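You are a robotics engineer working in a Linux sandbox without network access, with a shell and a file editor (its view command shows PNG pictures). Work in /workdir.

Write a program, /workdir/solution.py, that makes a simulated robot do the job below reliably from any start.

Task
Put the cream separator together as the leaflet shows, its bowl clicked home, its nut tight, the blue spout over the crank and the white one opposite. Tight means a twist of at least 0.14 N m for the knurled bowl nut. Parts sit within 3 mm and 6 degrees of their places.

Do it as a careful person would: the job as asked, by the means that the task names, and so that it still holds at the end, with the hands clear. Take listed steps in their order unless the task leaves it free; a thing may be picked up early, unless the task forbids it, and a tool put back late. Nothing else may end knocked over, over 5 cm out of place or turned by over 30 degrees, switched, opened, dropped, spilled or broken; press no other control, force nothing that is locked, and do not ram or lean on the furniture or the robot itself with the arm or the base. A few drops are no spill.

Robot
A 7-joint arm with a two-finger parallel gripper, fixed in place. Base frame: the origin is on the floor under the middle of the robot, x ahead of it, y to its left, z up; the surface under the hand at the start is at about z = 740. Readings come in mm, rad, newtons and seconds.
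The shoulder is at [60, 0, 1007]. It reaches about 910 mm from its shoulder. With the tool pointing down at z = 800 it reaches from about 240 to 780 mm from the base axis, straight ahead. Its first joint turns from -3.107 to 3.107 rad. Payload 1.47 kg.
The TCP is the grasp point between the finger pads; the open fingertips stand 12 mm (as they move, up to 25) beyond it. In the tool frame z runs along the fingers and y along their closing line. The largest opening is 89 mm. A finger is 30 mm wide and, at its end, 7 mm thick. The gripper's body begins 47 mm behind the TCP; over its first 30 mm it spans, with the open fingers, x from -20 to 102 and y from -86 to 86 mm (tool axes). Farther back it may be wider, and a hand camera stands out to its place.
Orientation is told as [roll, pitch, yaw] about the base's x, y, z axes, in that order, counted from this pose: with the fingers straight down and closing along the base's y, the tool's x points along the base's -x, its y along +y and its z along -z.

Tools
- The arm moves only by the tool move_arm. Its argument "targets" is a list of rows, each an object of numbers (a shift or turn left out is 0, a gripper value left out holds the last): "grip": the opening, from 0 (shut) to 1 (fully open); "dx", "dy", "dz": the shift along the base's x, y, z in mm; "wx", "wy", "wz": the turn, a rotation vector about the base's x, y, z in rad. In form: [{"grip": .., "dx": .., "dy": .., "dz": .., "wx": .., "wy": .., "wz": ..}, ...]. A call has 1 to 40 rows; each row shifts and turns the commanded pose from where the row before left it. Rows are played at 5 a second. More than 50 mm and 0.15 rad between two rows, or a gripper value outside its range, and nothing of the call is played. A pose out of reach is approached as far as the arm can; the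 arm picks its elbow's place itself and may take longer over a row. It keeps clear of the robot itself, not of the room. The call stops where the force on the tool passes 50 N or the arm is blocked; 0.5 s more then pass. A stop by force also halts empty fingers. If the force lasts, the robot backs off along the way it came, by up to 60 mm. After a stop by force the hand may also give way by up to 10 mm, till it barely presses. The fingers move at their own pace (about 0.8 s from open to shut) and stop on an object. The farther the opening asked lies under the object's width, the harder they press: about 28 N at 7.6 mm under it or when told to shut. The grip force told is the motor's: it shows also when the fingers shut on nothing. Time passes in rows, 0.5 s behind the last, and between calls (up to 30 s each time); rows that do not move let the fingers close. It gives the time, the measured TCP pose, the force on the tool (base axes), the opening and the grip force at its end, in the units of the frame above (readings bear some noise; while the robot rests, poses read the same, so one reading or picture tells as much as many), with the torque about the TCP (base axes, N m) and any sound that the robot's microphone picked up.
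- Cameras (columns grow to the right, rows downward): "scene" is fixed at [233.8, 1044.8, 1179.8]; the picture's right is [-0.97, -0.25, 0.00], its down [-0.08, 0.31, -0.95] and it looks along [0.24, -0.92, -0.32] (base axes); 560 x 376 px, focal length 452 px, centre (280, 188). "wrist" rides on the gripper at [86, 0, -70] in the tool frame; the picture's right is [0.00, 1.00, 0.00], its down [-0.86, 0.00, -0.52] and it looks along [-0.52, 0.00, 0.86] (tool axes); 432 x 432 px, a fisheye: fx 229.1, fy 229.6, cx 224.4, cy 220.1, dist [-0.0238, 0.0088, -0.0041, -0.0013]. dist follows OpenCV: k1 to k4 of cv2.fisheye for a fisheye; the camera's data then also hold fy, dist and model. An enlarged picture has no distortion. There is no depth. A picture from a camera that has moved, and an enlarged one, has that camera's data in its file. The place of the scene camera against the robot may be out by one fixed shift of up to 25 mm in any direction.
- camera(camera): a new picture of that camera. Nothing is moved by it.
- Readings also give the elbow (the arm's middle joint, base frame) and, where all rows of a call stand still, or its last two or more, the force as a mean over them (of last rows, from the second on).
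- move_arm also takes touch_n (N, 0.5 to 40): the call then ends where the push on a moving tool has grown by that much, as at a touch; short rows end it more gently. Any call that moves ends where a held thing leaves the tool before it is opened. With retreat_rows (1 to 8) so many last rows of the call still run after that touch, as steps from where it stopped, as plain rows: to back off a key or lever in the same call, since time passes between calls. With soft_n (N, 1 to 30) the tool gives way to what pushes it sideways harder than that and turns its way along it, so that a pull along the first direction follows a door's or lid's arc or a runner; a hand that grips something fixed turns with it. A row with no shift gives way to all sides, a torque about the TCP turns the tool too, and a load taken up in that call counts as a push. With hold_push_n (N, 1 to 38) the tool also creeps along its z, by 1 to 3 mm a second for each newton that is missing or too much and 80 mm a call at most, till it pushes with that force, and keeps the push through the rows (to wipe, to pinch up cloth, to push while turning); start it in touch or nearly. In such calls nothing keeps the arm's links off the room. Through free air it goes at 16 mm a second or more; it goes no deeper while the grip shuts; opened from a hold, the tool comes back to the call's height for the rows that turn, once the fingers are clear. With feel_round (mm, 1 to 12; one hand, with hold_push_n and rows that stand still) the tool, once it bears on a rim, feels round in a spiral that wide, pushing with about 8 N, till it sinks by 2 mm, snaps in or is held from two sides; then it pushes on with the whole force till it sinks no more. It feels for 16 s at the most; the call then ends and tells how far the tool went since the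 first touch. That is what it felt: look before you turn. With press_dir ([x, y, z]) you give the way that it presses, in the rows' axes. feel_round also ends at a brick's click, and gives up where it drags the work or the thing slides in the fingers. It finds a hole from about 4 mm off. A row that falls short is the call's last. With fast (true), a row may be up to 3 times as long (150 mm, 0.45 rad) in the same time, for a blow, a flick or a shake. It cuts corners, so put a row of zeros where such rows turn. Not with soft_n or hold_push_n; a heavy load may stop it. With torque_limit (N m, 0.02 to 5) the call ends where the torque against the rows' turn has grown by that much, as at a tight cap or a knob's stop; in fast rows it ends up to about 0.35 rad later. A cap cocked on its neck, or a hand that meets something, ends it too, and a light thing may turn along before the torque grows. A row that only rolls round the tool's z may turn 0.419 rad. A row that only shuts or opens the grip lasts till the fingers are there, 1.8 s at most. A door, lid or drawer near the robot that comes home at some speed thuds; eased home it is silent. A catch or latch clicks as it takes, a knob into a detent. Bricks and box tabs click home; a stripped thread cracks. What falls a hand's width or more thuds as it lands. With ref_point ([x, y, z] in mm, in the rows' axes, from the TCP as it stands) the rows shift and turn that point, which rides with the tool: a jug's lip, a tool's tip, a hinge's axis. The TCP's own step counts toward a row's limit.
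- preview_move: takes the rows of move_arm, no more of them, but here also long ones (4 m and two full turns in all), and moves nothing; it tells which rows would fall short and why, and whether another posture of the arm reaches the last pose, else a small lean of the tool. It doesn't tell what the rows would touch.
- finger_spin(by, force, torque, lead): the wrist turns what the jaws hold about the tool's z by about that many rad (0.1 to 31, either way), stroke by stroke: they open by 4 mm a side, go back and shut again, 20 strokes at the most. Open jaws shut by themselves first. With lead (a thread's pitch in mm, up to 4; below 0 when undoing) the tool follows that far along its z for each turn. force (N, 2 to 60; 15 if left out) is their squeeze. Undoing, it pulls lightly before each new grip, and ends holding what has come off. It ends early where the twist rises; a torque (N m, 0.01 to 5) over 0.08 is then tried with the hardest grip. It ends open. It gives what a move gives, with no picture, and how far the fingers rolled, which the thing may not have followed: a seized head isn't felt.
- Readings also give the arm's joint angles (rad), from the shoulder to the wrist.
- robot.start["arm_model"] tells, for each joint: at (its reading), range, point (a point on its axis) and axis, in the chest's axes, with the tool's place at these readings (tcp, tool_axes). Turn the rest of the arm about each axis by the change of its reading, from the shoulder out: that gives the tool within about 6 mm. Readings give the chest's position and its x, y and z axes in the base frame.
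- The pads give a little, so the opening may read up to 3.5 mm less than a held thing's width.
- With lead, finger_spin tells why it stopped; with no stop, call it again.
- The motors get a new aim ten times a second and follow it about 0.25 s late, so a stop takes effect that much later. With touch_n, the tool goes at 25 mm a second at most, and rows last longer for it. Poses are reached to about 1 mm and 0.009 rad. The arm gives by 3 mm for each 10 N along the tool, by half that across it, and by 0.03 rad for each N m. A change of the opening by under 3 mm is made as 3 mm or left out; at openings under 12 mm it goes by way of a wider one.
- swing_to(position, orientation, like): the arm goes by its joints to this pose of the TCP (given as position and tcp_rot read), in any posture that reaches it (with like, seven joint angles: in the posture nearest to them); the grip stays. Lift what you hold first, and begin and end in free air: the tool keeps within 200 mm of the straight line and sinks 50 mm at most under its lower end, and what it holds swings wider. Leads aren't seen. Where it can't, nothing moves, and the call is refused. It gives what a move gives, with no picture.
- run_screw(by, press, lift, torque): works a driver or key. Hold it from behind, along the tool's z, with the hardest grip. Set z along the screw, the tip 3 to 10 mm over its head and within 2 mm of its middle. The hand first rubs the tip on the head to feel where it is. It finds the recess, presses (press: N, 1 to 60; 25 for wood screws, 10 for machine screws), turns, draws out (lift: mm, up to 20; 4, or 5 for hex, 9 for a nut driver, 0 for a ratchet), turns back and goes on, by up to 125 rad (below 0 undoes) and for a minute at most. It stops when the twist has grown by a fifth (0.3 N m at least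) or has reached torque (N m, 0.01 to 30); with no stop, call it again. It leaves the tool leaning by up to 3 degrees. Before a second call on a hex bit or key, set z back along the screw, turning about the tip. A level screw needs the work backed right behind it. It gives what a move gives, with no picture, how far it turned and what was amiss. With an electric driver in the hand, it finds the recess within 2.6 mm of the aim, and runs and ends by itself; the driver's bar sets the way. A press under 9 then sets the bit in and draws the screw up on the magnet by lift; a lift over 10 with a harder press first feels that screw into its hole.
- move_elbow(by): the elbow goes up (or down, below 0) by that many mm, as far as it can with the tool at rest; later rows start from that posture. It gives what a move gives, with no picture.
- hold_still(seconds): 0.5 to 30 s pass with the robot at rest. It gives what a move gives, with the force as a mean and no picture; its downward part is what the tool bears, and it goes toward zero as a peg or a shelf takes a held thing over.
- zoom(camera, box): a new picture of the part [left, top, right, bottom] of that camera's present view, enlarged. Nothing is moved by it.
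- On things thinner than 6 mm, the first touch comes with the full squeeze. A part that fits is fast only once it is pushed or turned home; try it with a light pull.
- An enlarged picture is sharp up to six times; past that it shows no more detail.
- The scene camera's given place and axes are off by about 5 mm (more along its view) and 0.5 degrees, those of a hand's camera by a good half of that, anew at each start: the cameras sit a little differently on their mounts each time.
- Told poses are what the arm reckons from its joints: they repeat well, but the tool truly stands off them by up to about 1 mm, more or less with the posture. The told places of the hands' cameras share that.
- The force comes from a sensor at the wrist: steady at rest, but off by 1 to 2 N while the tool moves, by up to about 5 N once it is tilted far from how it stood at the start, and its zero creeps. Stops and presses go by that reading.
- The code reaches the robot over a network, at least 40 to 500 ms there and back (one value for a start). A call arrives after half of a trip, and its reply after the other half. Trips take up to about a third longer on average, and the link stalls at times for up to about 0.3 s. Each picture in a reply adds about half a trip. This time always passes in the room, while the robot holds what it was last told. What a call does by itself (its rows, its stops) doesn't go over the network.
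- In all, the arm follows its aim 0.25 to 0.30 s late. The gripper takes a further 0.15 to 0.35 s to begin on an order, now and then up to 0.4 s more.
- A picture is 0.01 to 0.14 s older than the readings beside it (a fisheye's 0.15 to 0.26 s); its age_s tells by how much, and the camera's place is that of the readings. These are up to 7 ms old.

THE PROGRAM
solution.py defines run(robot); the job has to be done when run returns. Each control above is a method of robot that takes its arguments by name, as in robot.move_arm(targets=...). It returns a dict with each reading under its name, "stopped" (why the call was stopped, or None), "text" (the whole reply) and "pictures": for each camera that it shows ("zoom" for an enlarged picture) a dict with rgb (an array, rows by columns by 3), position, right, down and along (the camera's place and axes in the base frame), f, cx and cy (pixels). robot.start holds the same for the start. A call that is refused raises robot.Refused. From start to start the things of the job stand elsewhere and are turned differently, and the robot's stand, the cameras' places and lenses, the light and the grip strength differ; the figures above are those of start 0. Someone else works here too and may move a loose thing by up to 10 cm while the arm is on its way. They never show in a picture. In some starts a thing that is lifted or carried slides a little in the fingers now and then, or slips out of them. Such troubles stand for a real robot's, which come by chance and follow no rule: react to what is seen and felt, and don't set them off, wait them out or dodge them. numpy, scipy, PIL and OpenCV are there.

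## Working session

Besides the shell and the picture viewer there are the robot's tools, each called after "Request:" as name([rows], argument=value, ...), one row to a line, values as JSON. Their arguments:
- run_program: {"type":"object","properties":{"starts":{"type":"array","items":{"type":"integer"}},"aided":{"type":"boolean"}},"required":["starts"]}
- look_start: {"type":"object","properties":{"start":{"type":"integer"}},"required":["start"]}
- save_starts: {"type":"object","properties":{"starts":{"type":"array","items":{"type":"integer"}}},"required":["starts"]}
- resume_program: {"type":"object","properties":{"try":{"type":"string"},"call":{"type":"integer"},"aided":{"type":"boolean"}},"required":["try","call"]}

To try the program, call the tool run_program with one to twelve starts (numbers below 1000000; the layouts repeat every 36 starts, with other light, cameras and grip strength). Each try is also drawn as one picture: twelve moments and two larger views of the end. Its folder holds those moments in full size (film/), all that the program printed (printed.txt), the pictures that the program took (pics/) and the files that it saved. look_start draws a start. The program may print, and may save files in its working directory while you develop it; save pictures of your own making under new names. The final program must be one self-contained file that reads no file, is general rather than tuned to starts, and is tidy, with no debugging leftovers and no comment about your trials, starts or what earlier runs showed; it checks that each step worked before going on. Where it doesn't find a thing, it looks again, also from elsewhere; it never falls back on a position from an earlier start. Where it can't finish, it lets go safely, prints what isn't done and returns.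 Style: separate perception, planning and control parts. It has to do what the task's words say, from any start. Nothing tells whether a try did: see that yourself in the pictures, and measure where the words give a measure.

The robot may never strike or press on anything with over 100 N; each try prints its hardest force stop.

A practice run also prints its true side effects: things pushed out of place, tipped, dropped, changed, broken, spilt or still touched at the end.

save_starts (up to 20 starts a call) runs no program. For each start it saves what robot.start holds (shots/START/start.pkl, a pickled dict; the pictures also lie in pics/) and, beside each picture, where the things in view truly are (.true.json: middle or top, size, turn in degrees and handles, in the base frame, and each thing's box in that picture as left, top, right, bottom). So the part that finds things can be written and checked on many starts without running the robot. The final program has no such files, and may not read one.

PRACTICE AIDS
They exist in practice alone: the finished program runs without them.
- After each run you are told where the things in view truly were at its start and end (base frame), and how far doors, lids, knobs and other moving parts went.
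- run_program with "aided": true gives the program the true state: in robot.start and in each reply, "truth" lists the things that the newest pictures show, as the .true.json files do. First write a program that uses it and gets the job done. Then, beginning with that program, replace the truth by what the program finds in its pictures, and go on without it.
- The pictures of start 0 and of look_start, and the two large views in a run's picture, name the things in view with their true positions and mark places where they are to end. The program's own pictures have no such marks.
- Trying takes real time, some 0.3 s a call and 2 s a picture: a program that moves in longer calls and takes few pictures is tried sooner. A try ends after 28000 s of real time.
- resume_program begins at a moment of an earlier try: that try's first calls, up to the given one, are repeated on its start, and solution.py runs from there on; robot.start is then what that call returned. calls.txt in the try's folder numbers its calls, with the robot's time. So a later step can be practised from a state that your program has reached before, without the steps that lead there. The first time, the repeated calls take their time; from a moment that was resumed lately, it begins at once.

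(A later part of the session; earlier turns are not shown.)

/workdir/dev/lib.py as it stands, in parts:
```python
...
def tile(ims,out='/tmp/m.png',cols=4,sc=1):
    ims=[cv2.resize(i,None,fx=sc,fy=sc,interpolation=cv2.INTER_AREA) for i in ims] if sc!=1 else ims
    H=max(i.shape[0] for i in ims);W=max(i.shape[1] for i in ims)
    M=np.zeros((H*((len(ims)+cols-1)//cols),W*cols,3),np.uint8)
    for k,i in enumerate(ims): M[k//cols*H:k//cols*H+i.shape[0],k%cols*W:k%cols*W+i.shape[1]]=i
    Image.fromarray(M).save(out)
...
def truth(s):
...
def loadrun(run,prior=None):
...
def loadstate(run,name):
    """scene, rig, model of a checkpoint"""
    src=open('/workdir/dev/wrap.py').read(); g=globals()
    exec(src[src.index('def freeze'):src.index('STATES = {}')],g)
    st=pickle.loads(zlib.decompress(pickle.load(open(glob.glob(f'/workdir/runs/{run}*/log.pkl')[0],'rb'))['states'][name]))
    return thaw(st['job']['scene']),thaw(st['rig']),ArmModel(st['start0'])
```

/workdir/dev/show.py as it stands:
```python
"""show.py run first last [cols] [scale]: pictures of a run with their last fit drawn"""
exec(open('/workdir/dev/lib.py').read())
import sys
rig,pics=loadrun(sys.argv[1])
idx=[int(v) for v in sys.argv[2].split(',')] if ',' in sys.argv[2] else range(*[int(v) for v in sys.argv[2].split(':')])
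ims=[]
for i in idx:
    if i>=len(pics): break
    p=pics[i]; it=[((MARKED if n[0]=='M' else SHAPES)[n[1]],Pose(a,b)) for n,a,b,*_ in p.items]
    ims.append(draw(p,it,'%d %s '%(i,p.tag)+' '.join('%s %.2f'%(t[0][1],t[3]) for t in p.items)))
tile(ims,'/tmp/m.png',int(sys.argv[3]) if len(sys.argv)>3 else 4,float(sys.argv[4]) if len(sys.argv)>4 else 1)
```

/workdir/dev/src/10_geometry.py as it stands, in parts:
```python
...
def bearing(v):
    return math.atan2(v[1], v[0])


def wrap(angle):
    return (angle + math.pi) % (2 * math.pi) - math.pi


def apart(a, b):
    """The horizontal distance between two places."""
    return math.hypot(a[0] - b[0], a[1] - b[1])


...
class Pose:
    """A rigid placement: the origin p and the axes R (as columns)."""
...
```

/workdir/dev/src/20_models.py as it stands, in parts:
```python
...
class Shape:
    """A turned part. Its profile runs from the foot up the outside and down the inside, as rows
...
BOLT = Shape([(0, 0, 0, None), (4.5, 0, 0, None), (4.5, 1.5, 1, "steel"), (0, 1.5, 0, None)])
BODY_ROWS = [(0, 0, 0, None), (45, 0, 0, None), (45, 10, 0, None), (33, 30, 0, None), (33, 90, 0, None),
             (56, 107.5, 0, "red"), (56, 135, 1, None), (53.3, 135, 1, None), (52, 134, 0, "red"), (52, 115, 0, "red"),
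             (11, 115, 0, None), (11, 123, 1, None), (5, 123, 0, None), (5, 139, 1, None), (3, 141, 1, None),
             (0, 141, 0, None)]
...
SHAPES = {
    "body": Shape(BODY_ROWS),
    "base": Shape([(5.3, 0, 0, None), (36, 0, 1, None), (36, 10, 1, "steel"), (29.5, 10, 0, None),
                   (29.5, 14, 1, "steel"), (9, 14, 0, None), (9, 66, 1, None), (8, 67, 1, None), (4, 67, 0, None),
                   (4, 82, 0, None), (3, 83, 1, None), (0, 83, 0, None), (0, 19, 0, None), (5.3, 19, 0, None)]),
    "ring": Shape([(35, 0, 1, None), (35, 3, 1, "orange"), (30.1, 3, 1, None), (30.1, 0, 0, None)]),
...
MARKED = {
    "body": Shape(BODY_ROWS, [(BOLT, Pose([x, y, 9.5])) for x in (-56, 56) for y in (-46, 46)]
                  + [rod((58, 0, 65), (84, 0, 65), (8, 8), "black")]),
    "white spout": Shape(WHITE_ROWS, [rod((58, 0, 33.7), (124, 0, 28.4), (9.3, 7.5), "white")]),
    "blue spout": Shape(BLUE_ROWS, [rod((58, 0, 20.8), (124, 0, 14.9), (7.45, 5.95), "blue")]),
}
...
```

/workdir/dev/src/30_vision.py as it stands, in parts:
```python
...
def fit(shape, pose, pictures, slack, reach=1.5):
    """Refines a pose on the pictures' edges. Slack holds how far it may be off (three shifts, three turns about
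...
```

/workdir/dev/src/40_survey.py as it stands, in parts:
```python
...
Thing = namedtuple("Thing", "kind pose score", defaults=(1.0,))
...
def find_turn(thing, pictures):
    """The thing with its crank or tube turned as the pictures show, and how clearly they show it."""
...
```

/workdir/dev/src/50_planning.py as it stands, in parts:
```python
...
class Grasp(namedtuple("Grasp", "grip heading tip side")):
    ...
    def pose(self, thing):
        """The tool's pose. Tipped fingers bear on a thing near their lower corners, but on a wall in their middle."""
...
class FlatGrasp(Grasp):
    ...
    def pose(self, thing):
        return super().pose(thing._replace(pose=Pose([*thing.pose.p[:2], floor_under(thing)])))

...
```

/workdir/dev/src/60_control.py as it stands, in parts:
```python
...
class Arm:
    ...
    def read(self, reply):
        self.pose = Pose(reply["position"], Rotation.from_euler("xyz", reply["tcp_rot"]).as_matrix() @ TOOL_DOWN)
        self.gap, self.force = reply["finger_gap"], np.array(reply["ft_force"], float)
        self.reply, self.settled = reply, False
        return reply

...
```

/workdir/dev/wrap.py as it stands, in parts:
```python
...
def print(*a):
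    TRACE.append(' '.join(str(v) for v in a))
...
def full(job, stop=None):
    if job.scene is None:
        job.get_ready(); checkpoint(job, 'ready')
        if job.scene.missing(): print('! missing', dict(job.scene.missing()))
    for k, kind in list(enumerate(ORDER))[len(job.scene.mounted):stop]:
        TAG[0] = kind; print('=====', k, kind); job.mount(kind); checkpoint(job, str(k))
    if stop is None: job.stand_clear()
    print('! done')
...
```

```bash
cd /workdir; cat > /tmp/yaw.py <<'EOF'
exec(open('/workdir/dev/lib.py').read())
import os
for d in sorted(os.listdir('/workdir/runs'))[-60:]:
    try:
        scene,rig,model=loadstate(d,'ready')
    except Exception as e:
        continue
    print(d, np.round(scene.machine.p,1), round(math.degrees(bearing(scene.machine.R[:,0])),2))
EOF
python3 /tmp/yaw.py
```

```text
050_start9 [530.1 100.3 740. ] -90.0
052_start0 [530.1   0.7 740. ] -90.0
052_start10 [630.6 -49.6 740. ] -90.0
052_start11 [630.1 -99.9 740. ] -90.0
052_start2 [580.3  -0.2 740. ] -90.0
052_start3 [ 629.9 -100.2  740. ] -90.0
052_start9 [530.  100.2 740. ] -90.0
056_start0 [530.1   0.6 740. ] -89.5
056_start12 [580.4 -50.8 740. ] -90.0
056_start13 [479.8 -49.8 740. ] -90.5
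056_start14 [580.1  49.4 740. ] -90.5
056_start15 [629.4 -50.7 740. ] -90.0
056_start16 [580.5  49.9 740. ] -90.5
058_start17 [580.2 -49.8 740. ] -90.0
058_start18 [480.  -50.1 740. ] -90.5
058_start19 [580.1  -0.4 740. ] -90.0
058_start37 [529.7 -50.  740. ] -90.0
058_start38 [579.6  -0.5 740. ] -90.5
058_start39 [ 629.9 -100.8  740. ] -90.5
058_start40 [580.  -50.2 740. ] -90.0
058_start41 [530.   49.6 740. ] -90.0
058_start42 [580.  -50.1 740. ] -90.0
058_start43 [529.7  99.5 740. ] -90.0
062_start44 [530.5  49.7 740. ] -91.0
062_start45 [529.9 100.1 740. ] -90.5
062_start46 [629.8 -50.  740. ] -90.0
062_start47 [ 630.1 -100.5  740. ] -90.0
062_start48 [579.6 -50.1 740. ] -91.0
062_start49 [479.9 -50.7 740. ] -90.5
067_start50 [580.2  49.7 740. ] -90.0
067_start51 [630. -50. 740.] -90.0
067_start52 [580.2  49.7 740. ] -90.5
067_start53 [580.  -50.4 740. ] -90.0
067_start54 [480.1 -50.  740. ] -90.5
067_start55 [579.8  -0.4 740. ] -90.0
071_start72 [530.5  -0.1 740. ] -90.0
071_start73 [530.3 -49.9 740. ] -90.0
071_start74 [580.4   0.4 740. ] -90.0
071_start75 [ 629.8 -100.1  740. ] -90.0
072_start20 [529.1  50.  740. ] -91.0
072_start21 [529.4 -50.7 740. ] -91.5
072_start22 [479.7  50.3 740. ] -89.5
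072_start23 [630.4 -49.7 740. ] -90.0
072_start24 [629.9  -0.5 740. ] -90.5
072_start25 [479.   99.6 740. ] -91.0
```

```bash
cd /workdir; ls runs/072_start21; cat runs/072_start21/printed.txt | head -50; grep -n "spout" runs/072_start21/trace.txt | cut -c1-220
```

```text
calls.txt
film
film.png
log.pkl
pics
printed.txt
solution.py
trace.txt
! LOST hood [368.33  66.49 740.  ] ['set_on', 'pick_up', 'reach_round', 'see'] call 367
! done
38:SURVEY {'base': 1, 'ring': 1, 'carrier': 1, 'disc': 7, 'top disc': 1, 'hood': 1, 'nut': 1, 'white spout': 1, 'blue spout': 1, 'chamber': 1, 'float': 1, 'tank': 1, 'plug': 1} -> ring [351 221  12] t0 0.63; white spout 
581:===== 13 white spout
582:GRASP white spout Grasp heading -0.69 (out -0.69) tip 0.00 side -1
587:SEE white spout [ 392.23 -273.17  740.  ] tilt 0.0 yaw 12.5 moved [1.23 0.83 0.  ] share 0.91
591:SEE white spout [ 392.46 -273.2   740.  ] tilt 0.0 yaw 12.5 moved [ 0.24 -0.02  0.  ] share 0.70
596:HELD white spout d [1.17 1.57 0.96] w [-0.55 -0.24  0.  ] share 0.78 world [ 391.36 -275.12  799.13] tilt 0.8 yaw 12.6
601:HELD white spout d [-0.01  0.3   0.44] w [-0.36  0.   -0.  ] share 0.78 world [529.81 -50.77 964.03] tilt 0.6 yaw 88.4
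604:HELD white spout d [-0.02  0.28 -0.04] w [-0.3  -0.08  0.  ] share 0.76 world [530.42 -51.74 883.9 ] tilt 0.9 yaw 88.4
607:HELD white spout d [0.03 0.05 0.09] w [ 0.01  0.03 -0.  ] share 0.77 world [529.29 -50.46 883.17] tilt 0.1 yaw 88.4
612:ON white spout [ 0.19 -0.29  0.02] tilt 0.3 yaw -1.0 share 0.84
615:===== 14 blue spout
616:GRASP blue spout Grasp heading -2.12 (out -0.87) tip 0.00 side 1
623:SEE blue spout [ 469.41 -482.65  740.  ] tilt 0.0 yaw 179.0 moved [ 0.41 -0.65  0.  ] share 0.88
627:SEE blue spout [ 469.46 -482.84  740.  ] tilt 0.0 yaw 179.0 moved [ 0.05 -0.19  0.  ] share 0.86
632:HELD blue spout d [-1.79 -1.5   0.51] w [ 0.24 -0.13 -0.  ] share 0.87 world [ 471.39 -482.78  799.09] tilt 0.4 yaw 179.2
638:HELD blue spout d [-0.02 -0.19  0.4 ] w [ 0.44 -0.   -0.  ] share 0.85 world [530.17 -50.1  963.43] tilt 0.6 yaw -91.5
641:HELD blue spout d [ 0.01 -0.05  0.04] w [ 0.08  0.   -0.  ] share 0.84 world [529.87 -50.81 920.92] tilt 0.6 yaw -91.5
644:HELD blue spout d [ 0.01 -0.    0.03] w [0.03 0.01 0.  ] share 0.83 world [529.25 -50.44 920.78] tilt 0.3 yaw -91.6
649:ON blue spout [-0.25 -0.41 -0.32] tilt 0.3 yaw -1.5 share 0.82
```

```bash
cd /workdir; ls runs/072_start21/film runs/072_start21/pics | head -40; sed -n 1,37p runs/072_start21/trace.txt | cut -c1-160 | grep -v swing; python3 dev/show.py 072_start21 0:17 6 0.5
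```

```text
runs/072_start21/film:
00_0s.png
01_46s.png
02_102s.png
03_143s.png
04_202s.png
05_250s.png
06_347s.png
07_429s.png
08_589s.png
09_881s.png
10_980s.png
11_1112s.png

runs/072_start21/pics:
000_scene.json
000_scene.png
000_wrist.json
000_wrist.png
002_zoom.json
002_zoom.png
005_zoom.json
005_zoom.png
007_zoom.json
007_zoom.png
009_zoom.json
009_zoom.png
012_zoom.json
012_zoom.png
014_zoom.json
014_zoom.png
016_zoom.json
016_zoom.png
019_zoom.json
019_zoom.png
021_zoom.json
021_zoom.png
023_zoom.json
023_zoom.png
026_zoom.json
 #2 picture 0
 #4 picture 1
 #6 picture 2
 #8 picture 3
 #10 picture 4
 #12 picture 5
 #14 picture 6
 #16 picture 7
 #18 picture 8
 #20 picture 9
 #22 picture 10
SURVEY {'body': 1} -> body [527 -52   0] t0 0.33
 #24 picture 11
 #26 picture 12
 #28 picture 13
 #30 picture 14
 #32 picture 15
 #34 picture 16
 #35 move_ {'d': [0.0, 0.0, 110.0]} t56 [526.9, -51.7, 1049.8] F [0.2, 0.1, 0.4] T [-0.02, 0.03, 0.0] gap 88.8 0.0 
CALIBRATED [529.42 -50.75 740.  ] 0.91 [ 0.03  0.2  -4.24] [-2.09  1.51  1.24]
```

View /tmp/m.png

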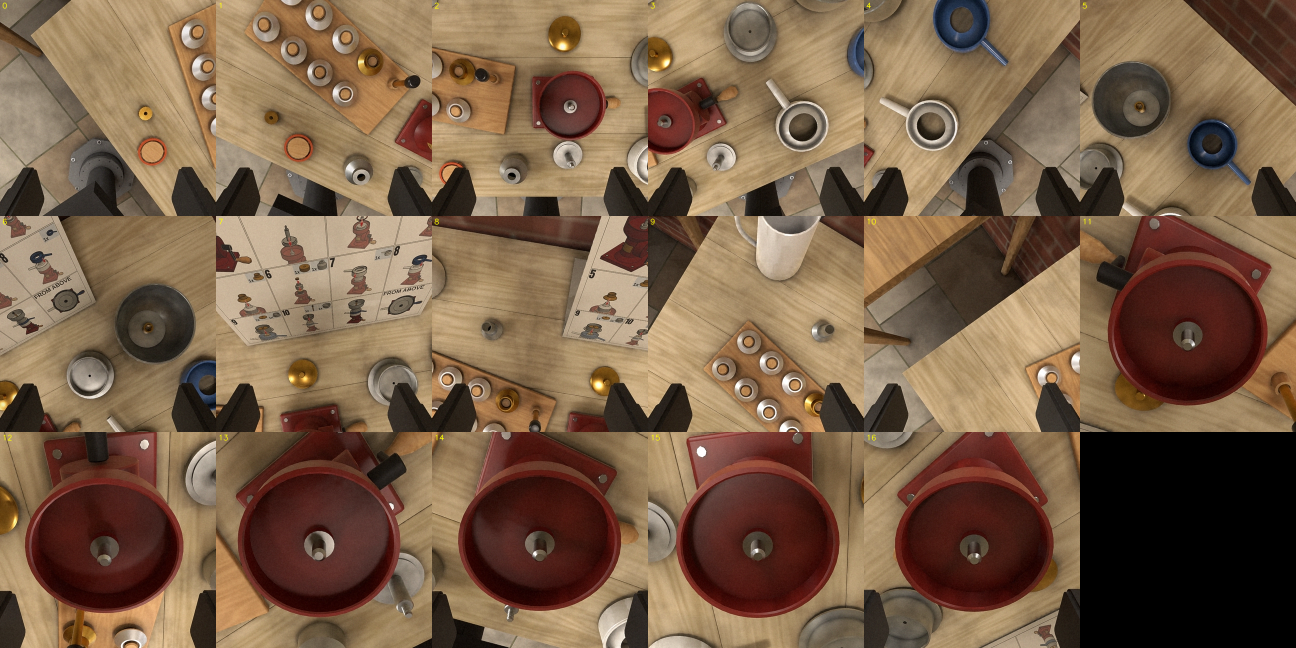

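```bash
cd /workdir; cat > /tmp/yaw2.py <<'EOF'
exec(open('/workdir/dev/lib.py').read())
import os
BOLTS=Shape(BODY_ROWS, [(BOLT, Pose([x, y, 9.5])) for x in (-56, 56) for y in (-46, 46)])
for d in sorted(os.listdir('/workdir/runs'))[-32:]:
    try:
        scene,rig,model=loadstate(d,'ready')
        rig,pics=loadrun(d)
    except Exception as e:
        continue
    cal=pics[11:17]
    deg=lambda p: round(math.degrees(bearing(p.R[:,0])),2)
    t=time.time()
    a,_=fit(MARKED['body'],scene.machine,cal,[0,0,0,0,0,0.05],3.0)
    b,_=fit(BOLTS,scene.machine,cal,[0,0,0,0,0,0.05],3.0)
    singles=[deg(fit(BOLTS,scene.machine,[p],[0,0,0,0,0,0.05],3.0)[0]) for p in cal]
    c=find_turn(scene.body,cal)
    print(d, np.round(scene.machine.p,1), deg(scene.machine), 'fit',deg(a),'bolts',deg(b),singles,'find',deg(c[0].pose),round(c[1],2),'%.1fs'%(time.time()-t),flush=True)
EOF
python3 /tmp/yaw2.py
```

```text
062_start44 [530.5  49.7 740. ] -91.0 fit -89.47 bolts -89.53 [-89.5, -89.71, -89.44, -90.18, -89.65, -88.98] find -89.5 0.37 12.2s
062_start45 [529.9 100.1 740. ] -90.5 fit -89.72 bolts -89.68 [-89.66, -90.59, -89.6, -89.34, -89.56, -89.86] find -89.5 0.48 13.0s
062_start46 [629.8 -50.  740. ] -90.0 fit -89.91 bolts -90.03 [-90.18, -90.19, -89.2, -90.37, -89.82, -89.69] find -90.0 0.41 12.8s
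062_start47 [ 630.1 -100.5  740. ] -90.0 fit -89.94 bolts -90.02 [-90.22, -90.36, -89.96, -89.89, -89.81, -90.0] find -90.0 0.44 12.8s
062_start48 [579.6 -50.1 740. ] -91.0 fit -89.63 bolts -89.66 [-89.87, -90.01, -89.3, -89.49, -89.4, -89.71] find -89.5 0.46 13.1s
062_start49 [479.9 -50.7 740. ] -90.5 fit -89.94 bolts -90.05 [-90.17, -90.22, -89.69, -89.88, -89.7, -90.27] find -90.0 0.63 13.5s
067_start50 [580.2  49.7 740. ] -90.0 fit -89.99 bolts -90.01 [-89.98, -90.35, -89.87, -90.16, -89.79, -89.91] find -90.0 0.47 13.4s
067_start51 [630. -50. 740.] -90.0 fit -89.91 bolts -90.0 [-90.05, -90.23, -89.57, -90.22, -89.88, -89.98] find -90.0 0.54 14.2s
067_start52 [580.2  49.7 740. ] -90.5 fit -89.73 bolts -89.71 [-89.47, -90.41, -89.4, -90.0, -89.85, -89.4] find -90.0 0.34 13.0s
067_start53 [580.  -50.4 740. ] -90.0 fit -89.71 bolts -89.79 [-89.88, -89.98, -89.56, -89.93, -89.55, -89.78] find -89.5 0.49 12.6s
067_start54 [480.1 -50.  740. ] -90.5 fit -89.65 bolts -89.73 [-89.85, -90.18, -89.62, -89.91, -89.53, -89.72] find -89.5 0.54 13.6s
067_start55 [579.8  -0.4 740. ] -90.0 fit -90.31 bolts -90.3 [-90.33, -90.54, -90.08, -90.48, -89.97, -90.52] find -90.5 0.44 14.8s
071_start72 [530.5  -0.1 740. ] -90.0 fit -89.89 bolts -89.96 [-90.71, -90.1, -89.77, -90.16, -89.88, -89.65] find -90.0 0.43 15.0s
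071_start73 [530.3 -49.9 740. ] -90.0 fit -89.91 bolts -89.99 [-90.15, -90.39, -89.55, -89.93, -89.81, -90.08] find -90.0 0.53 15.7s
071_start74 [580.4   0.4 740. ] -90.0 fit -89.58 bolts -89.61 [-90.19, -89.91, -89.36, -89.78, -89.44, -89.51] find -89.5 0.43 14.7s
071_start75 [ 629.8 -100.1  740. ] -90.0 fit -89.91 bolts -89.98 [-90.09, -90.18, -90.0, -89.86, -89.61, -90.09] find -90.0 0.54 13.0s
072_start20 [529.1  50.  740. ] -91.0 fit -89.8 bolts -89.61 [-90.05, -90.39, -88.99, -90.3, -89.24, -90.02] find -89.5 0.45 16.8s
072_start21 [529.4 -50.7 740. ] -91.5 fit -89.62 bolts -89.63 [-89.8, -90.13, -89.35, -90.52, -89.17, -89.54] find -89.5 0.49 15.7s
072_start22 [479.7  50.3 740. ] -89.5 fit -90.23 bolts -90.2 [-90.46, -90.63, -89.13, -89.94, -89.78, -90.31] find -90.5 0.41 15.9s
072_start23 [630.4 -49.7 740. ] -90.0 fit -89.92 bolts -90.02 [-90.13, -90.23, -89.4, -89.86, -89.87, -90.28] find -90.0 0.59 16.5s
072_start24 [629.9  -0.5 740. ] -90.5 fit -90.01 bolts -89.99 [-90.13, -90.26, -89.61, -90.3, -89.7, -90.02] find -90.0 0.46 16.0s
072_start25 [479.   99.6 740. ] -91.0 fit -89.09 bolts -89.0 [-89.26, -89.49, -88.83, -88.82, -88.71, -89.11] find -89.0 0.52 16.3s
```

```bash
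cd /workdir; cat > /tmp/yaw3.py <<'EOF'
exec(open('/workdir/dev/lib.py').read())
import os
deg=lambda p: math.degrees(bearing(p.R[:,0]))
for d in sorted(os.listdir('/workdir/runs'))[-34:]:
    try:
        rig,pics=loadrun(d)
    except Exception as e:
        continue
    for kind in ('white spout','blue spout'):
        out=[]
        for i,p in enumerate(pics):
            if p.tag==kind and p.items and p.items[0][0][1]==kind:
                _,pp,R,share,_,_=p.items[0]; th=Thing(kind,Pose(pp,R))
                t,c=find_turn(th,[p])
                f,s=fit(MARKED[kind],t.pose,[p],[0,0,0,0,0,0.03],1.5)
                w=lambda a: math.degrees(wrap(math.radians(a-deg(th.pose))))
                out.append('%s%d:%.1f%+.1f%+.1f(%.2f)'%('H' if p.gap<8 else 'o',i,deg(th.pose),w(deg(t.pose)),w(deg(f)),c))
        if out: print(d,kind[0],' '.join(out),flush=True)
EOF
python3 /tmp/yaw3.py
```

```text
058_start42 w o112:-8.0+0.0-0.2(1.55) o113:-8.0-97.0-97.5(0.63) o116:-5.5+0.0-0.4(1.63) o117:-6.0+0.0+0.1(1.70) H118:-5.9-0.1-0.4(1.63) H119:89.9-0.4-0.3(1.75) H120:89.9-0.4-0.3(1.77) H121:90.4-0.4-0.3(1.76) o122:90.0+0.0+0.1(1.75)
058_start42 b o123:49.5+0.0-0.2(0.95) o124:49.5+60.5+61.1(0.16) H125:49.5+70.0+69.1(0.09) H126:-90.1-42.4-41.6(0.19) H127:-90.1-32.9-32.7(0.17) H128:-89.9-47.6-47.3(0.20) H129:-89.9-48.1-48.1(0.20) o130:-88.0+0.0-0.2(1.43)
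058_start43 w o114:-42.0+0.0-0.0(1.67) o115:-42.0+0.0-0.0(1.61) H116:-41.9-1.6-1.7(1.47) H117:90.0-1.5-1.7(1.80) H118:90.1-1.6-1.7(1.78) H119:90.1-1.6-1.7(1.76) H120:90.1-1.6-1.7(1.78) o121:88.5+0.0-0.1(1.71)
058_start43 b o122:174.0+0.0-0.2(0.90) o123:174.5+0.0-0.4(0.87) H124:174.5-0.0+0.1(0.92) H125:-89.8-0.2+0.0(1.17) H126:-89.8-0.2+0.0(1.15) H127:-89.8-0.2+0.1(1.15) o128:-90.0+0.0-0.3(1.39)
062_start44 w o135:-168.5+0.0-0.2(1.03) o136:-168.5+78.0+78.0(0.15) H137:-168.4+81.4+81.3(0.27) H138:88.9-65.4-65.2(0.14) H139:89.4-66.9-66.9(0.14) H140:89.4-47.4-47.7(0.14) o141:89.0+0.0-0.1(1.65)
062_start44 b o142:83.0+0.0+0.2(1.84) o143:83.5+0.0-0.3(1.91) H144:83.6+0.4+0.5(1.91) H145:-91.1+0.1+0.3(1.49) H146:-91.1+0.1+0.3(1.39) o147:-91.0+0.0+0.2(1.30)
062_start48 w o143:-161.5+0.0-0.2(1.22) o144:-161.5+60.5+60.5(0.16) H145:-161.5+58.5+58.4(0.25) H146:88.9-63.9-64.6(0.36) H147:89.2-64.7-64.5(0.31) H148:89.2+42.8+42.7(0.20) o149:88.5+0.0-0.1(1.88)
062_start48 b o150:123.5+0.0+0.0(1.75) o151:123.5+0.0+0.1(1.75) H152:123.6-0.1-0.1(1.79) H153:-91.1-0.4-0.2(1.63) H154:-91.1-0.4-0.2(1.55) H155:-91.1-0.4-0.3(1.56) H156:-90.6-0.4-0.2(1.56) o157:-91.5+0.0+0.0(1.54)
062_start49 w o131:138.5+0.0-0.1(1.82) o132:138.5-55.0-55.1(0.22) o135:153.5+0.0+0.6(1.35) o136:153.5-40.5-40.1(0.10) H137:153.5+96.0+96.1(0.16) o140:163.0+0.0+0.5(1.20) o141:163.0+169.0+169.6(0.04) H142:163.1-57.6-57.9(0.18) H143:89.7-64.2-64.3(0.42) H144:89.3-63.8-63.4(0.33) H145:89.4-62.9-63.1(0.16) H146:89.3-62.8-63.3(0.17) o147:89.5+0.0+0.2(1.81)
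062_start49 b o148:-8.0+0.0-0.1(1.34) o149:-8.0-8.5-7.5(0.09) H150:-8.0-41.5-41.4(0.16) H151:-90.4-29.1-29.2(0.24) H152:-90.4-20.6-20.3(0.23) H153:-90.8-28.7-28.8(0.22) H154:-90.3-28.7-28.6(0.22) o155:-89.0+0.0-0.1(1.78)
067_start53 w o136:-11.5+0.0-0.2(1.74) o137:-11.5+0.0-0.3(1.78) H138:-11.5+1.5+1.5(1.76) o141:-29.0+0.0-0.3(1.80) o142:-29.0+0.0-0.4(1.67) H143:-28.9+1.9+1.5(1.56) H144:90.0+2.0+1.4(1.74) H145:90.0+2.0+1.4(1.73) H146:90.0+2.0+1.4(1.75) o147:91.5+0.5-0.2(1.82)
067_start53 b o148:61.5+0.0-0.2(0.87) o149:61.5+51.0+50.0(0.21) H150:61.7+51.3+51.0(0.18) H151:-90.0+145.0+145.4(0.07) H152:-90.0-47.0-46.7(0.12) H153:-90.0+33.0+33.0(0.06) H154:-90.0-47.0-47.0(0.09) o155:-90.5+0.0-0.0(1.55)
067_start54 w o130:9.0+0.0-0.1(1.35) o131:9.0-10.5-9.9(0.12) H132:9.1-96.1-95.7(0.31) H133:89.6+72.4+72.3(0.50) H134:89.6+72.9+73.1(0.56) H135:89.6+69.9+69.8(0.67) o136:89.5+0.0+0.0(1.39)
067_start54 b o137:-121.0+0.0-0.1(1.44) o138:-121.0+0.0-0.1(1.45) H139:-121.0+1.0+1.2(1.45) H140:-90.5+1.0+1.1(1.42) H141:-90.5+1.0+1.1(1.39) H142:-90.5+1.0+1.1(1.39) H143:-90.5+1.0+1.1(1.40) H144:-90.5+1.0+1.1(1.39) o145:-89.5+0.0+0.2(1.34)
067_start55 w o132:101.0+0.0-0.6(1.49) o133:101.0-35.5-35.6(0.15) H134:101.0+68.5+68.6(0.26) H135:90.1-27.6-27.9(0.23) H136:90.1-28.1-28.0(0.23) H137:90.1-19.6-20.0(0.15) H138:90.1-64.6-64.7(0.16) H139:90.1-20.1-19.6(0.16) o140:87.5+0.0-1.5(1.56)
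067_start55 b o141:-19.0+0.0+0.1(1.47) o142:-19.0+0.0+0.2(1.31) H143:-18.9-1.1-1.3(1.32) H144:-90.1-1.4-1.5(1.50) H145:-90.1-1.4-1.5(1.51) H146:-90.1-1.4-1.5(1.49) H147:-90.1-1.4-1.5(1.50) o148:-91.5+0.0+0.2(1.40)
071_start72 w o126:-78.0+0.0+0.1(1.23) o127:-78.0+0.0+0.2(1.19) H128:-77.9+0.4+0.5(1.39) o131:-59.0+0.0+0.2(1.70) o132:-60.5+0.0+0.1(1.51) H133:-60.5-1.0-1.2(1.61) H134:89.9+0.1+0.4(1.92) H135:89.9+0.1+0.3(2.00) H136:89.9+0.1+0.3(2.00) o137:90.5+0.0-0.0(1.98)
071_start72 b o138:175.5+0.0-0.1(0.79) o139:175.5+98.5+98.1(0.11) H140:175.5+98.5+98.4(0.26) H141:-90.0+36.0+35.6(0.12) H142:-90.0+40.5+41.1(0.10) H143:-90.0+40.5+40.8(0.11) H144:-90.0+40.5+40.7(0.11) o145:-87.5+0.0+0.2(1.13) o146:-87.5+0.0-0.3(0.95) o147:-87.5+0.0+0.0(1.05) o148:-87.5+0.0+0.1(1.11) o149:-87.5+47.5+47.0(0.10) H150:-87.4+34.9+35.9(0.11) H151:-89.9+36.4+36.5(0.14) H152:-89.9+34.4+34.2(0.12) H153:-89.9+34.4+34.4(0.12) H154:-90.4+35.9+35.6(0.11) o155:-90.0+0.0+0.1(1.08)
071_start74 w o127:-153.5+0.0+0.2(1.26) o128:-153.5+72.0+72.1(0.20) H129:-153.3+71.3+71.4(0.35) H130:90.0-148.5-148.7(0.30) o131:90.0+5.0+5.0(0.51) o132:90.0+140.5+140.4(0.48) o135:-139.5+0.0+0.5(1.53) o136:-139.0+0.0+0.1(1.78) H137:-138.9+0.4+0.4(1.67) H138:89.9+0.6+0.5(1.76) H139:89.9+0.6+0.6(1.73) H140:90.4+0.6+0.5(1.71) H141:89.9+0.6+0.6(1.73) o142:90.5+0.0-0.2(1.72)
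071_start74 b o143:-74.0+0.0+0.0(1.21) o144:-74.0-48.5-49.2(0.47) o147:-79.5+0.0+0.0(1.21) o148:-79.0+0.0-0.2(1.11) H149:-78.9+0.9+1.2(1.14) H150:-90.0+1.5+1.3(1.35) H151:-90.0+1.0+1.2(1.32) H152:-90.0+1.0+1.2(1.31) o153:-89.0+0.0-0.1(1.38)
071_start75 w o114:101.5+0.0-0.3(1.86) o115:101.0+0.0+0.1(1.79) H116:101.1-0.6-0.5(1.83)
072_start20 w o116:5.0+0.0-0.3(1.37) o117:5.0-0.5-0.4(0.58) H118:4.9+0.1+0.3(0.67) H119:89.0-7.0-7.2(0.64) H120:89.0+0.4+0.1(0.74) H121:89.1+0.4+0.1(0.71) H122:89.1+0.4+0.1(0.75) o123:90.5+0.0+0.9(1.39)
072_start20 b o124:-146.5+0.0-0.0(1.54) o125:-146.5+0.0+0.0(1.60) H126:-146.5-0.5-0.5(1.53) H127:-91.1-0.4-0.5(1.25) H128:-91.1-0.4-0.5(1.27) H129:-91.1-0.4-0.5(1.28) o130:-91.5+0.0-0.2(1.33)
072_start21 w o116:12.5+0.0-1.0(1.40) o117:12.5+71.5+71.5(0.32) H118:12.6+3.4+3.0(0.18) H119:88.4+74.6+74.6(0.42) H120:88.4-16.4-16.0(0.23) H121:88.4-12.9-12.7(0.26) o122:87.5+0.0-1.2(1.66)
072_start21 b o123:179.0+0.0-0.0(1.20) o124:179.0+86.0+86.4(0.24) H125:179.2+87.8+87.9(0.31) H126:-91.5+33.5+33.7(0.26) H127:-91.5+23.5+23.3(0.17) H128:-91.6+36.1+35.9(0.18) o129:-93.0+0.0+0.0(1.25)
072_start23 w o121:6.0+0.0-0.1(1.37) o122:6.0-0.5-0.3(0.76) H123:6.1+5.9+5.8(0.87) H124:89.9+0.1+0.0(0.74) H125:89.9+0.1+0.1(0.90) H126:89.9+4.6+5.0(0.92) H127:90.4+0.1+0.1(0.97) o128:91.0+0.0-0.4(1.56)
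072_start23 b o129:101.0+0.0+0.2(1.82) o130:101.0+60.5+61.1(0.51) o133:96.0+0.0-0.1(1.20) o134:96.0-37.5-37.7(0.06) H135:96.1-39.6-39.4(0.10) H136:-89.8-41.2-41.2(0.11) H137:-89.8+45.8+45.6(0.12) H138:-90.3+45.8+46.6(0.11) H139:-89.8+45.8+45.6(0.13) o140:-90.0+0.0+0.1(1.43)
072_start24 w o118:-84.5+0.0+0.2(1.69) o119:-84.5+0.0+0.2(1.64) H120:-84.4+0.9+1.2(1.44) H121:89.6+1.4+1.2(1.84) H122:89.6+1.4+1.2(1.79) H123:89.6+1.4+1.2(1.79) H124:89.1+1.4+1.2(1.82) o125:91.0+0.0-0.3(1.87)
072_start24 b o126:114.0+0.0+0.1(1.83) o127:114.0+0.0+0.2(1.85) H128:114.0-2.0-2.1(1.89) H129:-90.5-2.0-2.1(1.52) H130:-90.5-2.0-2.1(1.51) H131:-90.5-2.0-2.1(1.51) H132:-90.5-2.0-2.1(1.51) o133:-92.5+0.0-0.1(1.42) o134:-92.5+0.0-0.4(0.93) o135:-92.5+0.5+0.1(0.99)
072_start25 w o154:-137.0+0.0+0.2(1.31) o155:-137.0+0.0+0.3(0.59) H156:-136.8-1.2-1.2(0.59) H157:89.0+1.0+0.5(0.95) H158:89.0-1.0-0.6(1.01) H159:89.0-0.5-0.6(1.00) H160:89.0-0.5-0.7(1.00) o161:88.5+0.0-0.1(1.98)
072_start25 b o162:-38.0+0.0+0.3(1.33) o163:-38.0+0.0+0.4(1.22) H164:-37.9+1.9+2.2(1.22) H165:-91.1+2.1+2.0(1.41) H166:-91.1+2.1+2.0(1.36) H167:-91.0+2.0+2.0(1.36) o168:-89.0+0.0-0.1(1.33) o169:-89.0-0.5-0.6(0.88) o170:-89.0+0.5+0.4(0.91) o171:-89.0+0.0-0.1(1.30) o172:-89.0-0.5-0.4(0.87) o173:-89.0+0.5+0.3(0.93)
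```

```bash
cd /workdir; cat > /tmp/yaw4.py <<'EOF'
exec(open('/workdir/dev/lib.py').read())
import os
deg=lambda p: math.degrees(bearing(p.R[:,0]))
E=[]
for d in sorted(os.listdir('/workdir/runs'))[-75:]:
    s=int(d.split('start')[1])
    if s%36>19: continue
    try:
        rig,pics=loadrun(d)
    except Exception as e:
        continue
    T=truth(s)
    for kind in ('white spout','blue spout'):
        tr=[t for t in T if t[0]==kind]
        if not tr: continue
        for i,p in enumerate(pics):
            if p.tag==kind and p.items and p.items[0][0][1]==kind:
                _,pp,R,share,_,_=p.items[0]; th=Thing(kind,Pose(pp,R))
                if apart(pp,tr[0][1])>8: break
                t,c=find_turn(th,[p])
                f,s_=fit(MARKED[kind],t.pose,[p],[0,0,0,0,0,0.03],1.5)
                ty=tr[0][2]['yaw']+(180 if kind[0]=='w' else 0)
                w=lambda a: math.degrees(wrap(math.radians(a-ty)))
                print(d,kind[0],'true',ty,'find %+.1f fit %+.1f (%.2f)'%(w(deg(t.pose)),w(deg(f)),c),flush=True)
                if c>0.8: E.append((w(deg(t.pose)),w(deg(f))))
                break
E=np.array(E); print(E.mean(0),E.std(0))
EOF
python3 /tmp/yaw4.py
```

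```text
041_start8 w true 191.0 find -0.5 fit -0.3 (1.13)
041_start8 b true 83.0 find -0.5 fit -0.4 (1.86)
041_start9 w true 103.0 find +0.0 fit -0.1 (1.77)
041_start9 b true 56.0 find -0.5 fit -0.3 (1.13)
045_start0 w true 282.0 find +0.0 fit +0.1 (1.49)
045_start0 b true 175.0 find +0.5 fit +0.5 (0.97)
045_start2 w true 206.0 find +0.0 fit +0.3 (1.24)
045_start2 b true -74.0 find -0.5 fit -0.3 (1.20)
045_start3 w true 101.0 find +0.0 fit +0.1 (1.89)
045_start3 b true -96.0 find -0.0 fit -0.4 (1.10)
050_start0 w true 282.0 find +0.0 fit +0.1 (1.44)
050_start2 w true 206.0 find +0.5 fit +0.3 (1.28)
050_start2 b true -74.0 find -0.5 fit -0.3 (1.21)
052_start10 w true 185.0 find +0.0 fit +0.0 (1.00)
052_start10 b true -178.0 find -0.0 fit +0.3 (1.58)
052_start11 w true 118.0 find +0.0 fit -0.1 (1.85)
052_start11 b true -115.0 find +0.5 fit +0.3 (0.99)
052_start2 w true 206.0 find +0.0 fit +0.3 (1.26)
052_start2 b true -74.0 find -0.5 fit -0.3 (1.20)
052_start3 w true 101.0 find +0.0 fit +0.0 (1.91)
052_start3 b true -96.0 find -0.5 fit -0.5 (1.09)
052_start9 w true 103.0 find +0.0 fit -0.1 (1.69)
052_start9 b true 56.0 find -0.5 fit -0.4 (1.13)
056_start0 w true 282.0 find +0.0 fit +0.1 (1.43)
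056_start0 b true 175.0 find +0.5 fit +0.4 (0.98)
056_start12 w true 198.0 find -0.5 fit -0.1 (1.32)
056_start12 b true 123.0 find +0.0 fit -0.1 (1.70)
056_start13 w true 139.0 find +0.0 fit -0.3 (1.86)
056_start13 b true -8.0 find -0.0 fit +0.2 (1.37)
056_start14 w true 358.0 find +0.0 fit -0.0 (1.34)
056_start14 b true 101.0 find +0.5 fit +0.7 (1.82)
056_start15 w true 45.0 find +1.0 fit -0.4 (1.21)
056_start15 b true -55.0 find +0.0 fit +0.2 (1.16)
056_start16 w true 154.0 find -1.0 fit -0.3 (1.70)
056_start16 b true -26.0 find -0.0 fit -0.0 (1.36)
058_start17 w true 348.0 find -0.0 fit -0.1 (1.60)
058_start17 b true 61.0 find +0.0 fit -0.1 (0.88)
058_start18 w true 9.0 find +0.0 fit -0.1 (1.34)
058_start18 b true -121.0 find +0.0 fit -0.2 (1.39)
058_start37 w true 243.0 find -1.5 fit -1.4 (1.08)
058_start37 b true -19.0 find +0.5 fit +0.3 (1.50)
058_start38 w true 206.0 find +0.0 fit +0.3 (1.24)
058_start38 b true -74.0 find -0.5 fit -0.2 (1.10)
058_start40 w true 293.0 find +0.0 fit +0.3 (1.70)
058_start40 b true -9.0 find +0.5 fit +0.3 (1.10)
058_start41 w true 43.0 find +0.0 fit +0.1 (1.10)
058_start41 b true -3.0 find -0.5 fit -0.3 (1.33)
058_start42 w true 352.0 find +0.0 fit -0.2 (1.55)
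058_start42 b true 51.0 find -1.5 fit -1.7 (0.95)
058_start43 w true 318.0 find +0.0 fit -0.0 (1.67)
058_start43 b true 174.0 find +0.0 fit -0.2 (0.90)
062_start44 w true 191.0 find +0.5 fit +0.3 (1.03)
062_start44 b true 83.0 find +0.0 fit +0.2 (1.84)
062_start48 w true 198.0 find +0.5 fit +0.3 (1.22)
062_start48 b true 123.0 find +0.5 fit +0.5 (1.75)
062_start49 w true 139.0 find -0.5 fit -0.6 (1.82)
062_start49 b true -8.0 find -0.0 fit -0.1 (1.34)
067_start53 w true 348.0 find +0.5 fit +0.3 (1.74)
067_start53 b true 61.0 find +0.5 fit +0.3 (0.87)
067_start54 w true 9.0 find +0.0 fit -0.1 (1.35)
067_start54 b true -121.0 find +0.0 fit -0.1 (1.44)
067_start55 w true 101.0 find +0.0 fit -0.6 (1.49)
067_start55 b true -19.0 find +0.0 fit +0.1 (1.47)
071_start72 w true 282.0 find +0.0 fit +0.1 (1.23)
071_start72 b true 175.0 find +0.5 fit +0.4 (0.79)
071_start74 w true 206.0 find +0.5 fit +0.7 (1.26)
071_start74 b true -74.0 find +0.0 fit +0.0 (1.21)
071_start75 w true 101.0 find +0.5 fit +0.2 (1.86)
[-0.03 -0.04] [0.44 0.4 ]
```

```bash
cd /workdir; cat > /tmp/dist.py <<'EOF'
exec(open('/workdir/dev/lib.py').read())
runs='056_start0 058_start37 058_start38 058_start39 058_start40 058_start41 058_start42 058_start43 062_start44 062_start45 062_start46 062_start47 062_start48 062_start49 056_start14 056_start15 056_start16 058_start17 058_start18 058_start19 072_start20 072_start21 072_start22 072_start23 072_start24 072_start25'.split()
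im=np.full((1600,1100,3),255,np.uint8); im2=im.copy()
for run in runs:
    scene,rig,model=loadstate(run,'ready')
    P=np.array([t.pose.p for t in scene.loose]); K=[t.kind for t in scene.loose]
    r=np.hypot(P[:,0],P[:,1]); Q=P-scene.machine.p
    print(run,np.round(scene.machine.p[:2]),'edge',scene.ground.edge,'shoulder',np.round(model.shoulder),'x %d..%d y %d..%d r %d..%d'%(P[:,0].min(),P[:,0].max(),P[:,1].min(),P[:,1].max(),r.min(),r.max()),'rel x %d..%d y %d..%d'%(Q[:,0].min(),Q[:,0].max(),Q[:,1].min(),Q[:,1].max()),K[P[:,0].argmin()],K[r.argmax()],min((round(t.score,2),t.kind) for t in scene.loose))
    for t in scene.loose:
        cv2.circle(im,(int(t.pose.p[0]),int(800-t.pose.p[1])),int(SHAPES[t.kind].radius),(200,0,0) if SHAPES[t.kind].radius<40 else (0,0,200),1)
        q=t.pose.p-scene.machine.p
        cv2.circle(im2,(int(q[0]+530),int(800-q[1])),int(SHAPES[t.kind].radius),(200,0,0) if SHAPES[t.kind].radius<40 else (0,0,200),1)
for i in (im,im2):
    for x in range(0,1100,100): cv2.line(i,(x,0),(x,1600),(180,180,180),1)
    for y in range(0,1600,100): cv2.line(i,(0,y),(1100,y),(180,180,180),1)
tile([im,im2],cols=2,sc=0.6)
EOF
python3 /tmp/dist.py
```

```text
056_start0 [530.   1.] edge 282.0 shoulder [  60.   -0. 1007.] x 362..791 y -472..513 r 378..845 rel x -168..260 y -472..512 hood nut (0.26, 'plug')
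058_start37 [530. -50.] edge 280.0 shoulder [  60.   -0. 1007.] x 354..771 y -521..425 r 404..814 rel x -175..241 y -470..475 white spout tank (0.28, 'plug')
058_start38 [580.  -0.] edge 328.0 shoulder [  60.    0. 1007.] x 407..714 y -423..522 r 460..811 rel x -172..134 y -422..522 hood disc (0.31, 'carrier')
058_start39 [ 630. -101.] edge 378.0 shoulder [  60.    0. 1007.] x 458..797 y -492..344 r 478..827 rel x -171..167 y -391..444 hood carrier (0.16, 'plug')
058_start40 [580. -50.] edge 330.0 shoulder [  60.   -0. 1007.] x 418..765 y -517..521 r 431..912 rel x -161..185 y -466..571 base tank (0.24, 'plug')
058_start41 [530.  50.] edge 280.0 shoulder [  60.   -0. 1007.] x 347..851 y -428..555 r 362..901 rel x -182..321 y -477..505 blue spout float (0.27, 'plug')
058_start42 [580. -50.] edge 330.0 shoulder [  60.    0. 1007.] x 356..738 y -495..506 r 368..826 rel x -223..158 y -444..556 base tank (0.26, 'carrier')
058_start43 [530.  99.] edge 280.0 shoulder [  60.   -0. 1007.] x 339..790 y -416..545 r 412..858 rel x -190..260 y -515..445 nut tank (0.23, 'plug')
062_start44 [530.  50.] edge 280.0 shoulder [  60.    0. 1007.] x 343..728 y -404..573 r 363..782 rel x -187..197 y -453..523 nut float (0.26, 'carrier')
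062_start45 [530. 100.] edge 278.0 shoulder [  60.    0. 1007.] x 335..723 y -421..672 r 377..843 rel x -194..193 y -521..571 hood carrier (0.29, 'carrier')
062_start46 [630. -50.] edge 382.0 shoulder [  60.   -0. 1007.] x 472..819 y -526..428 r 487..924 rel x -157..189 y -476..477 hood tank (0.31, 'carrier')
062_start47 [ 630. -100.] edge 380.0 shoulder [  60.    0. 1007.] x 444..797 y -477..487 r 481..834 rel x -186..166 y -376..587 ring carrier (0.33, 'carrier')
062_start48 [580. -50.] edge 328.0 shoulder [  60.    0. 1007.] x 393..784 y -564..494 r 411..924 rel x -186..204 y -513..544 ring tank (0.27, 'carrier')
062_start49 [480. -51.] edge 232.0 shoulder [  60.   -0. 1007.] x 317..745 y -536..535 r 321..822 rel x -162..265 y -485..585 hood tank (0.22, 'carrier')
056_start14 [580.  49.] edge 330.0 shoulder [  60.    0. 1007.] x 403..725 y -460..511 r 425..830 rel x -177..144 y -509..461 hood disc (0.28, 'plug')
056_start15 [629. -51.] edge 380.0 shoulder [  60.    0. 1007.] x 424..822 y -474..445 r 494..920 rel x -205..192 y -423..495 nut tank (0.25, 'plug')
056_start16 [581.  50.] edge 330.0 shoulder [  60.   -0. 1007.] x 366..749 y -441..612 r 433..831 rel x -214..168 y -490..562 carrier tank (0.28, 'plug')
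058_start17 [580. -50.] edge 330.0 shoulder [  60.    0. 1007.] x 387..746 y -521..516 r 421..879 rel x -193..165 y -471..565 ring tank (0.27, 'plug')
058_start18 [480. -50.] edge 232.0 shoulder [  60.    0. 1007.] x 304..681 y -455..501 r 304..731 rel x -175..201 y -404..551 base tank (0.32, 'carrier')
058_start19 [580.  -0.] edge 328.0 shoulder [  60.    0. 1007.] x 407..728 y -421..531 r 421..845 rel x -173..147 y -420..531 base nut (0.21, 'carrier')
072_start20 [529.  50.] edge 278.0 shoulder [  60.   -0. 1007.] x 348..704 y -373..501 r 359..774 rel x -181..174 y -422..451 nut disc (0.34, 'carrier')
072_start21 [529. -51.] edge 278.0 shoulder [  60.    0. 1007.] x 351..753 y -482..390 r 373..789 rel x -178..223 y -431..440 ring carrier (0.27, 'carrier')
072_start22 [480.  50.] edge 230.0 shoulder [  60.    0. 1007.] x 317..744 y -342..508 r 334..794 rel x -162..264 y -392..457 white spout hood (0.28, 'carrier')
072_start23 [630. -50.] edge 382.0 shoulder [  60.    0. 1007.] x 439..821 y -488..404 r 476..842 rel x -191..190 y -438..453 nut hood (0.34, 'disc')
072_start24 [630.  -1.] edge 378.0 shoulder [  60.    0. 1007.] x 464..805 y -454..566 r 476..890 rel x -165..175 y -453..566 base hood (0.33, 'carrier')
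072_start25 [479. 100.] edge 228.0 shoulder [  60.    0. 1007.] x 294..767 y -336..633 r 354..948 rel x -185..288 y -435..533 blue spout carrier (0.17, 'carrier')
```

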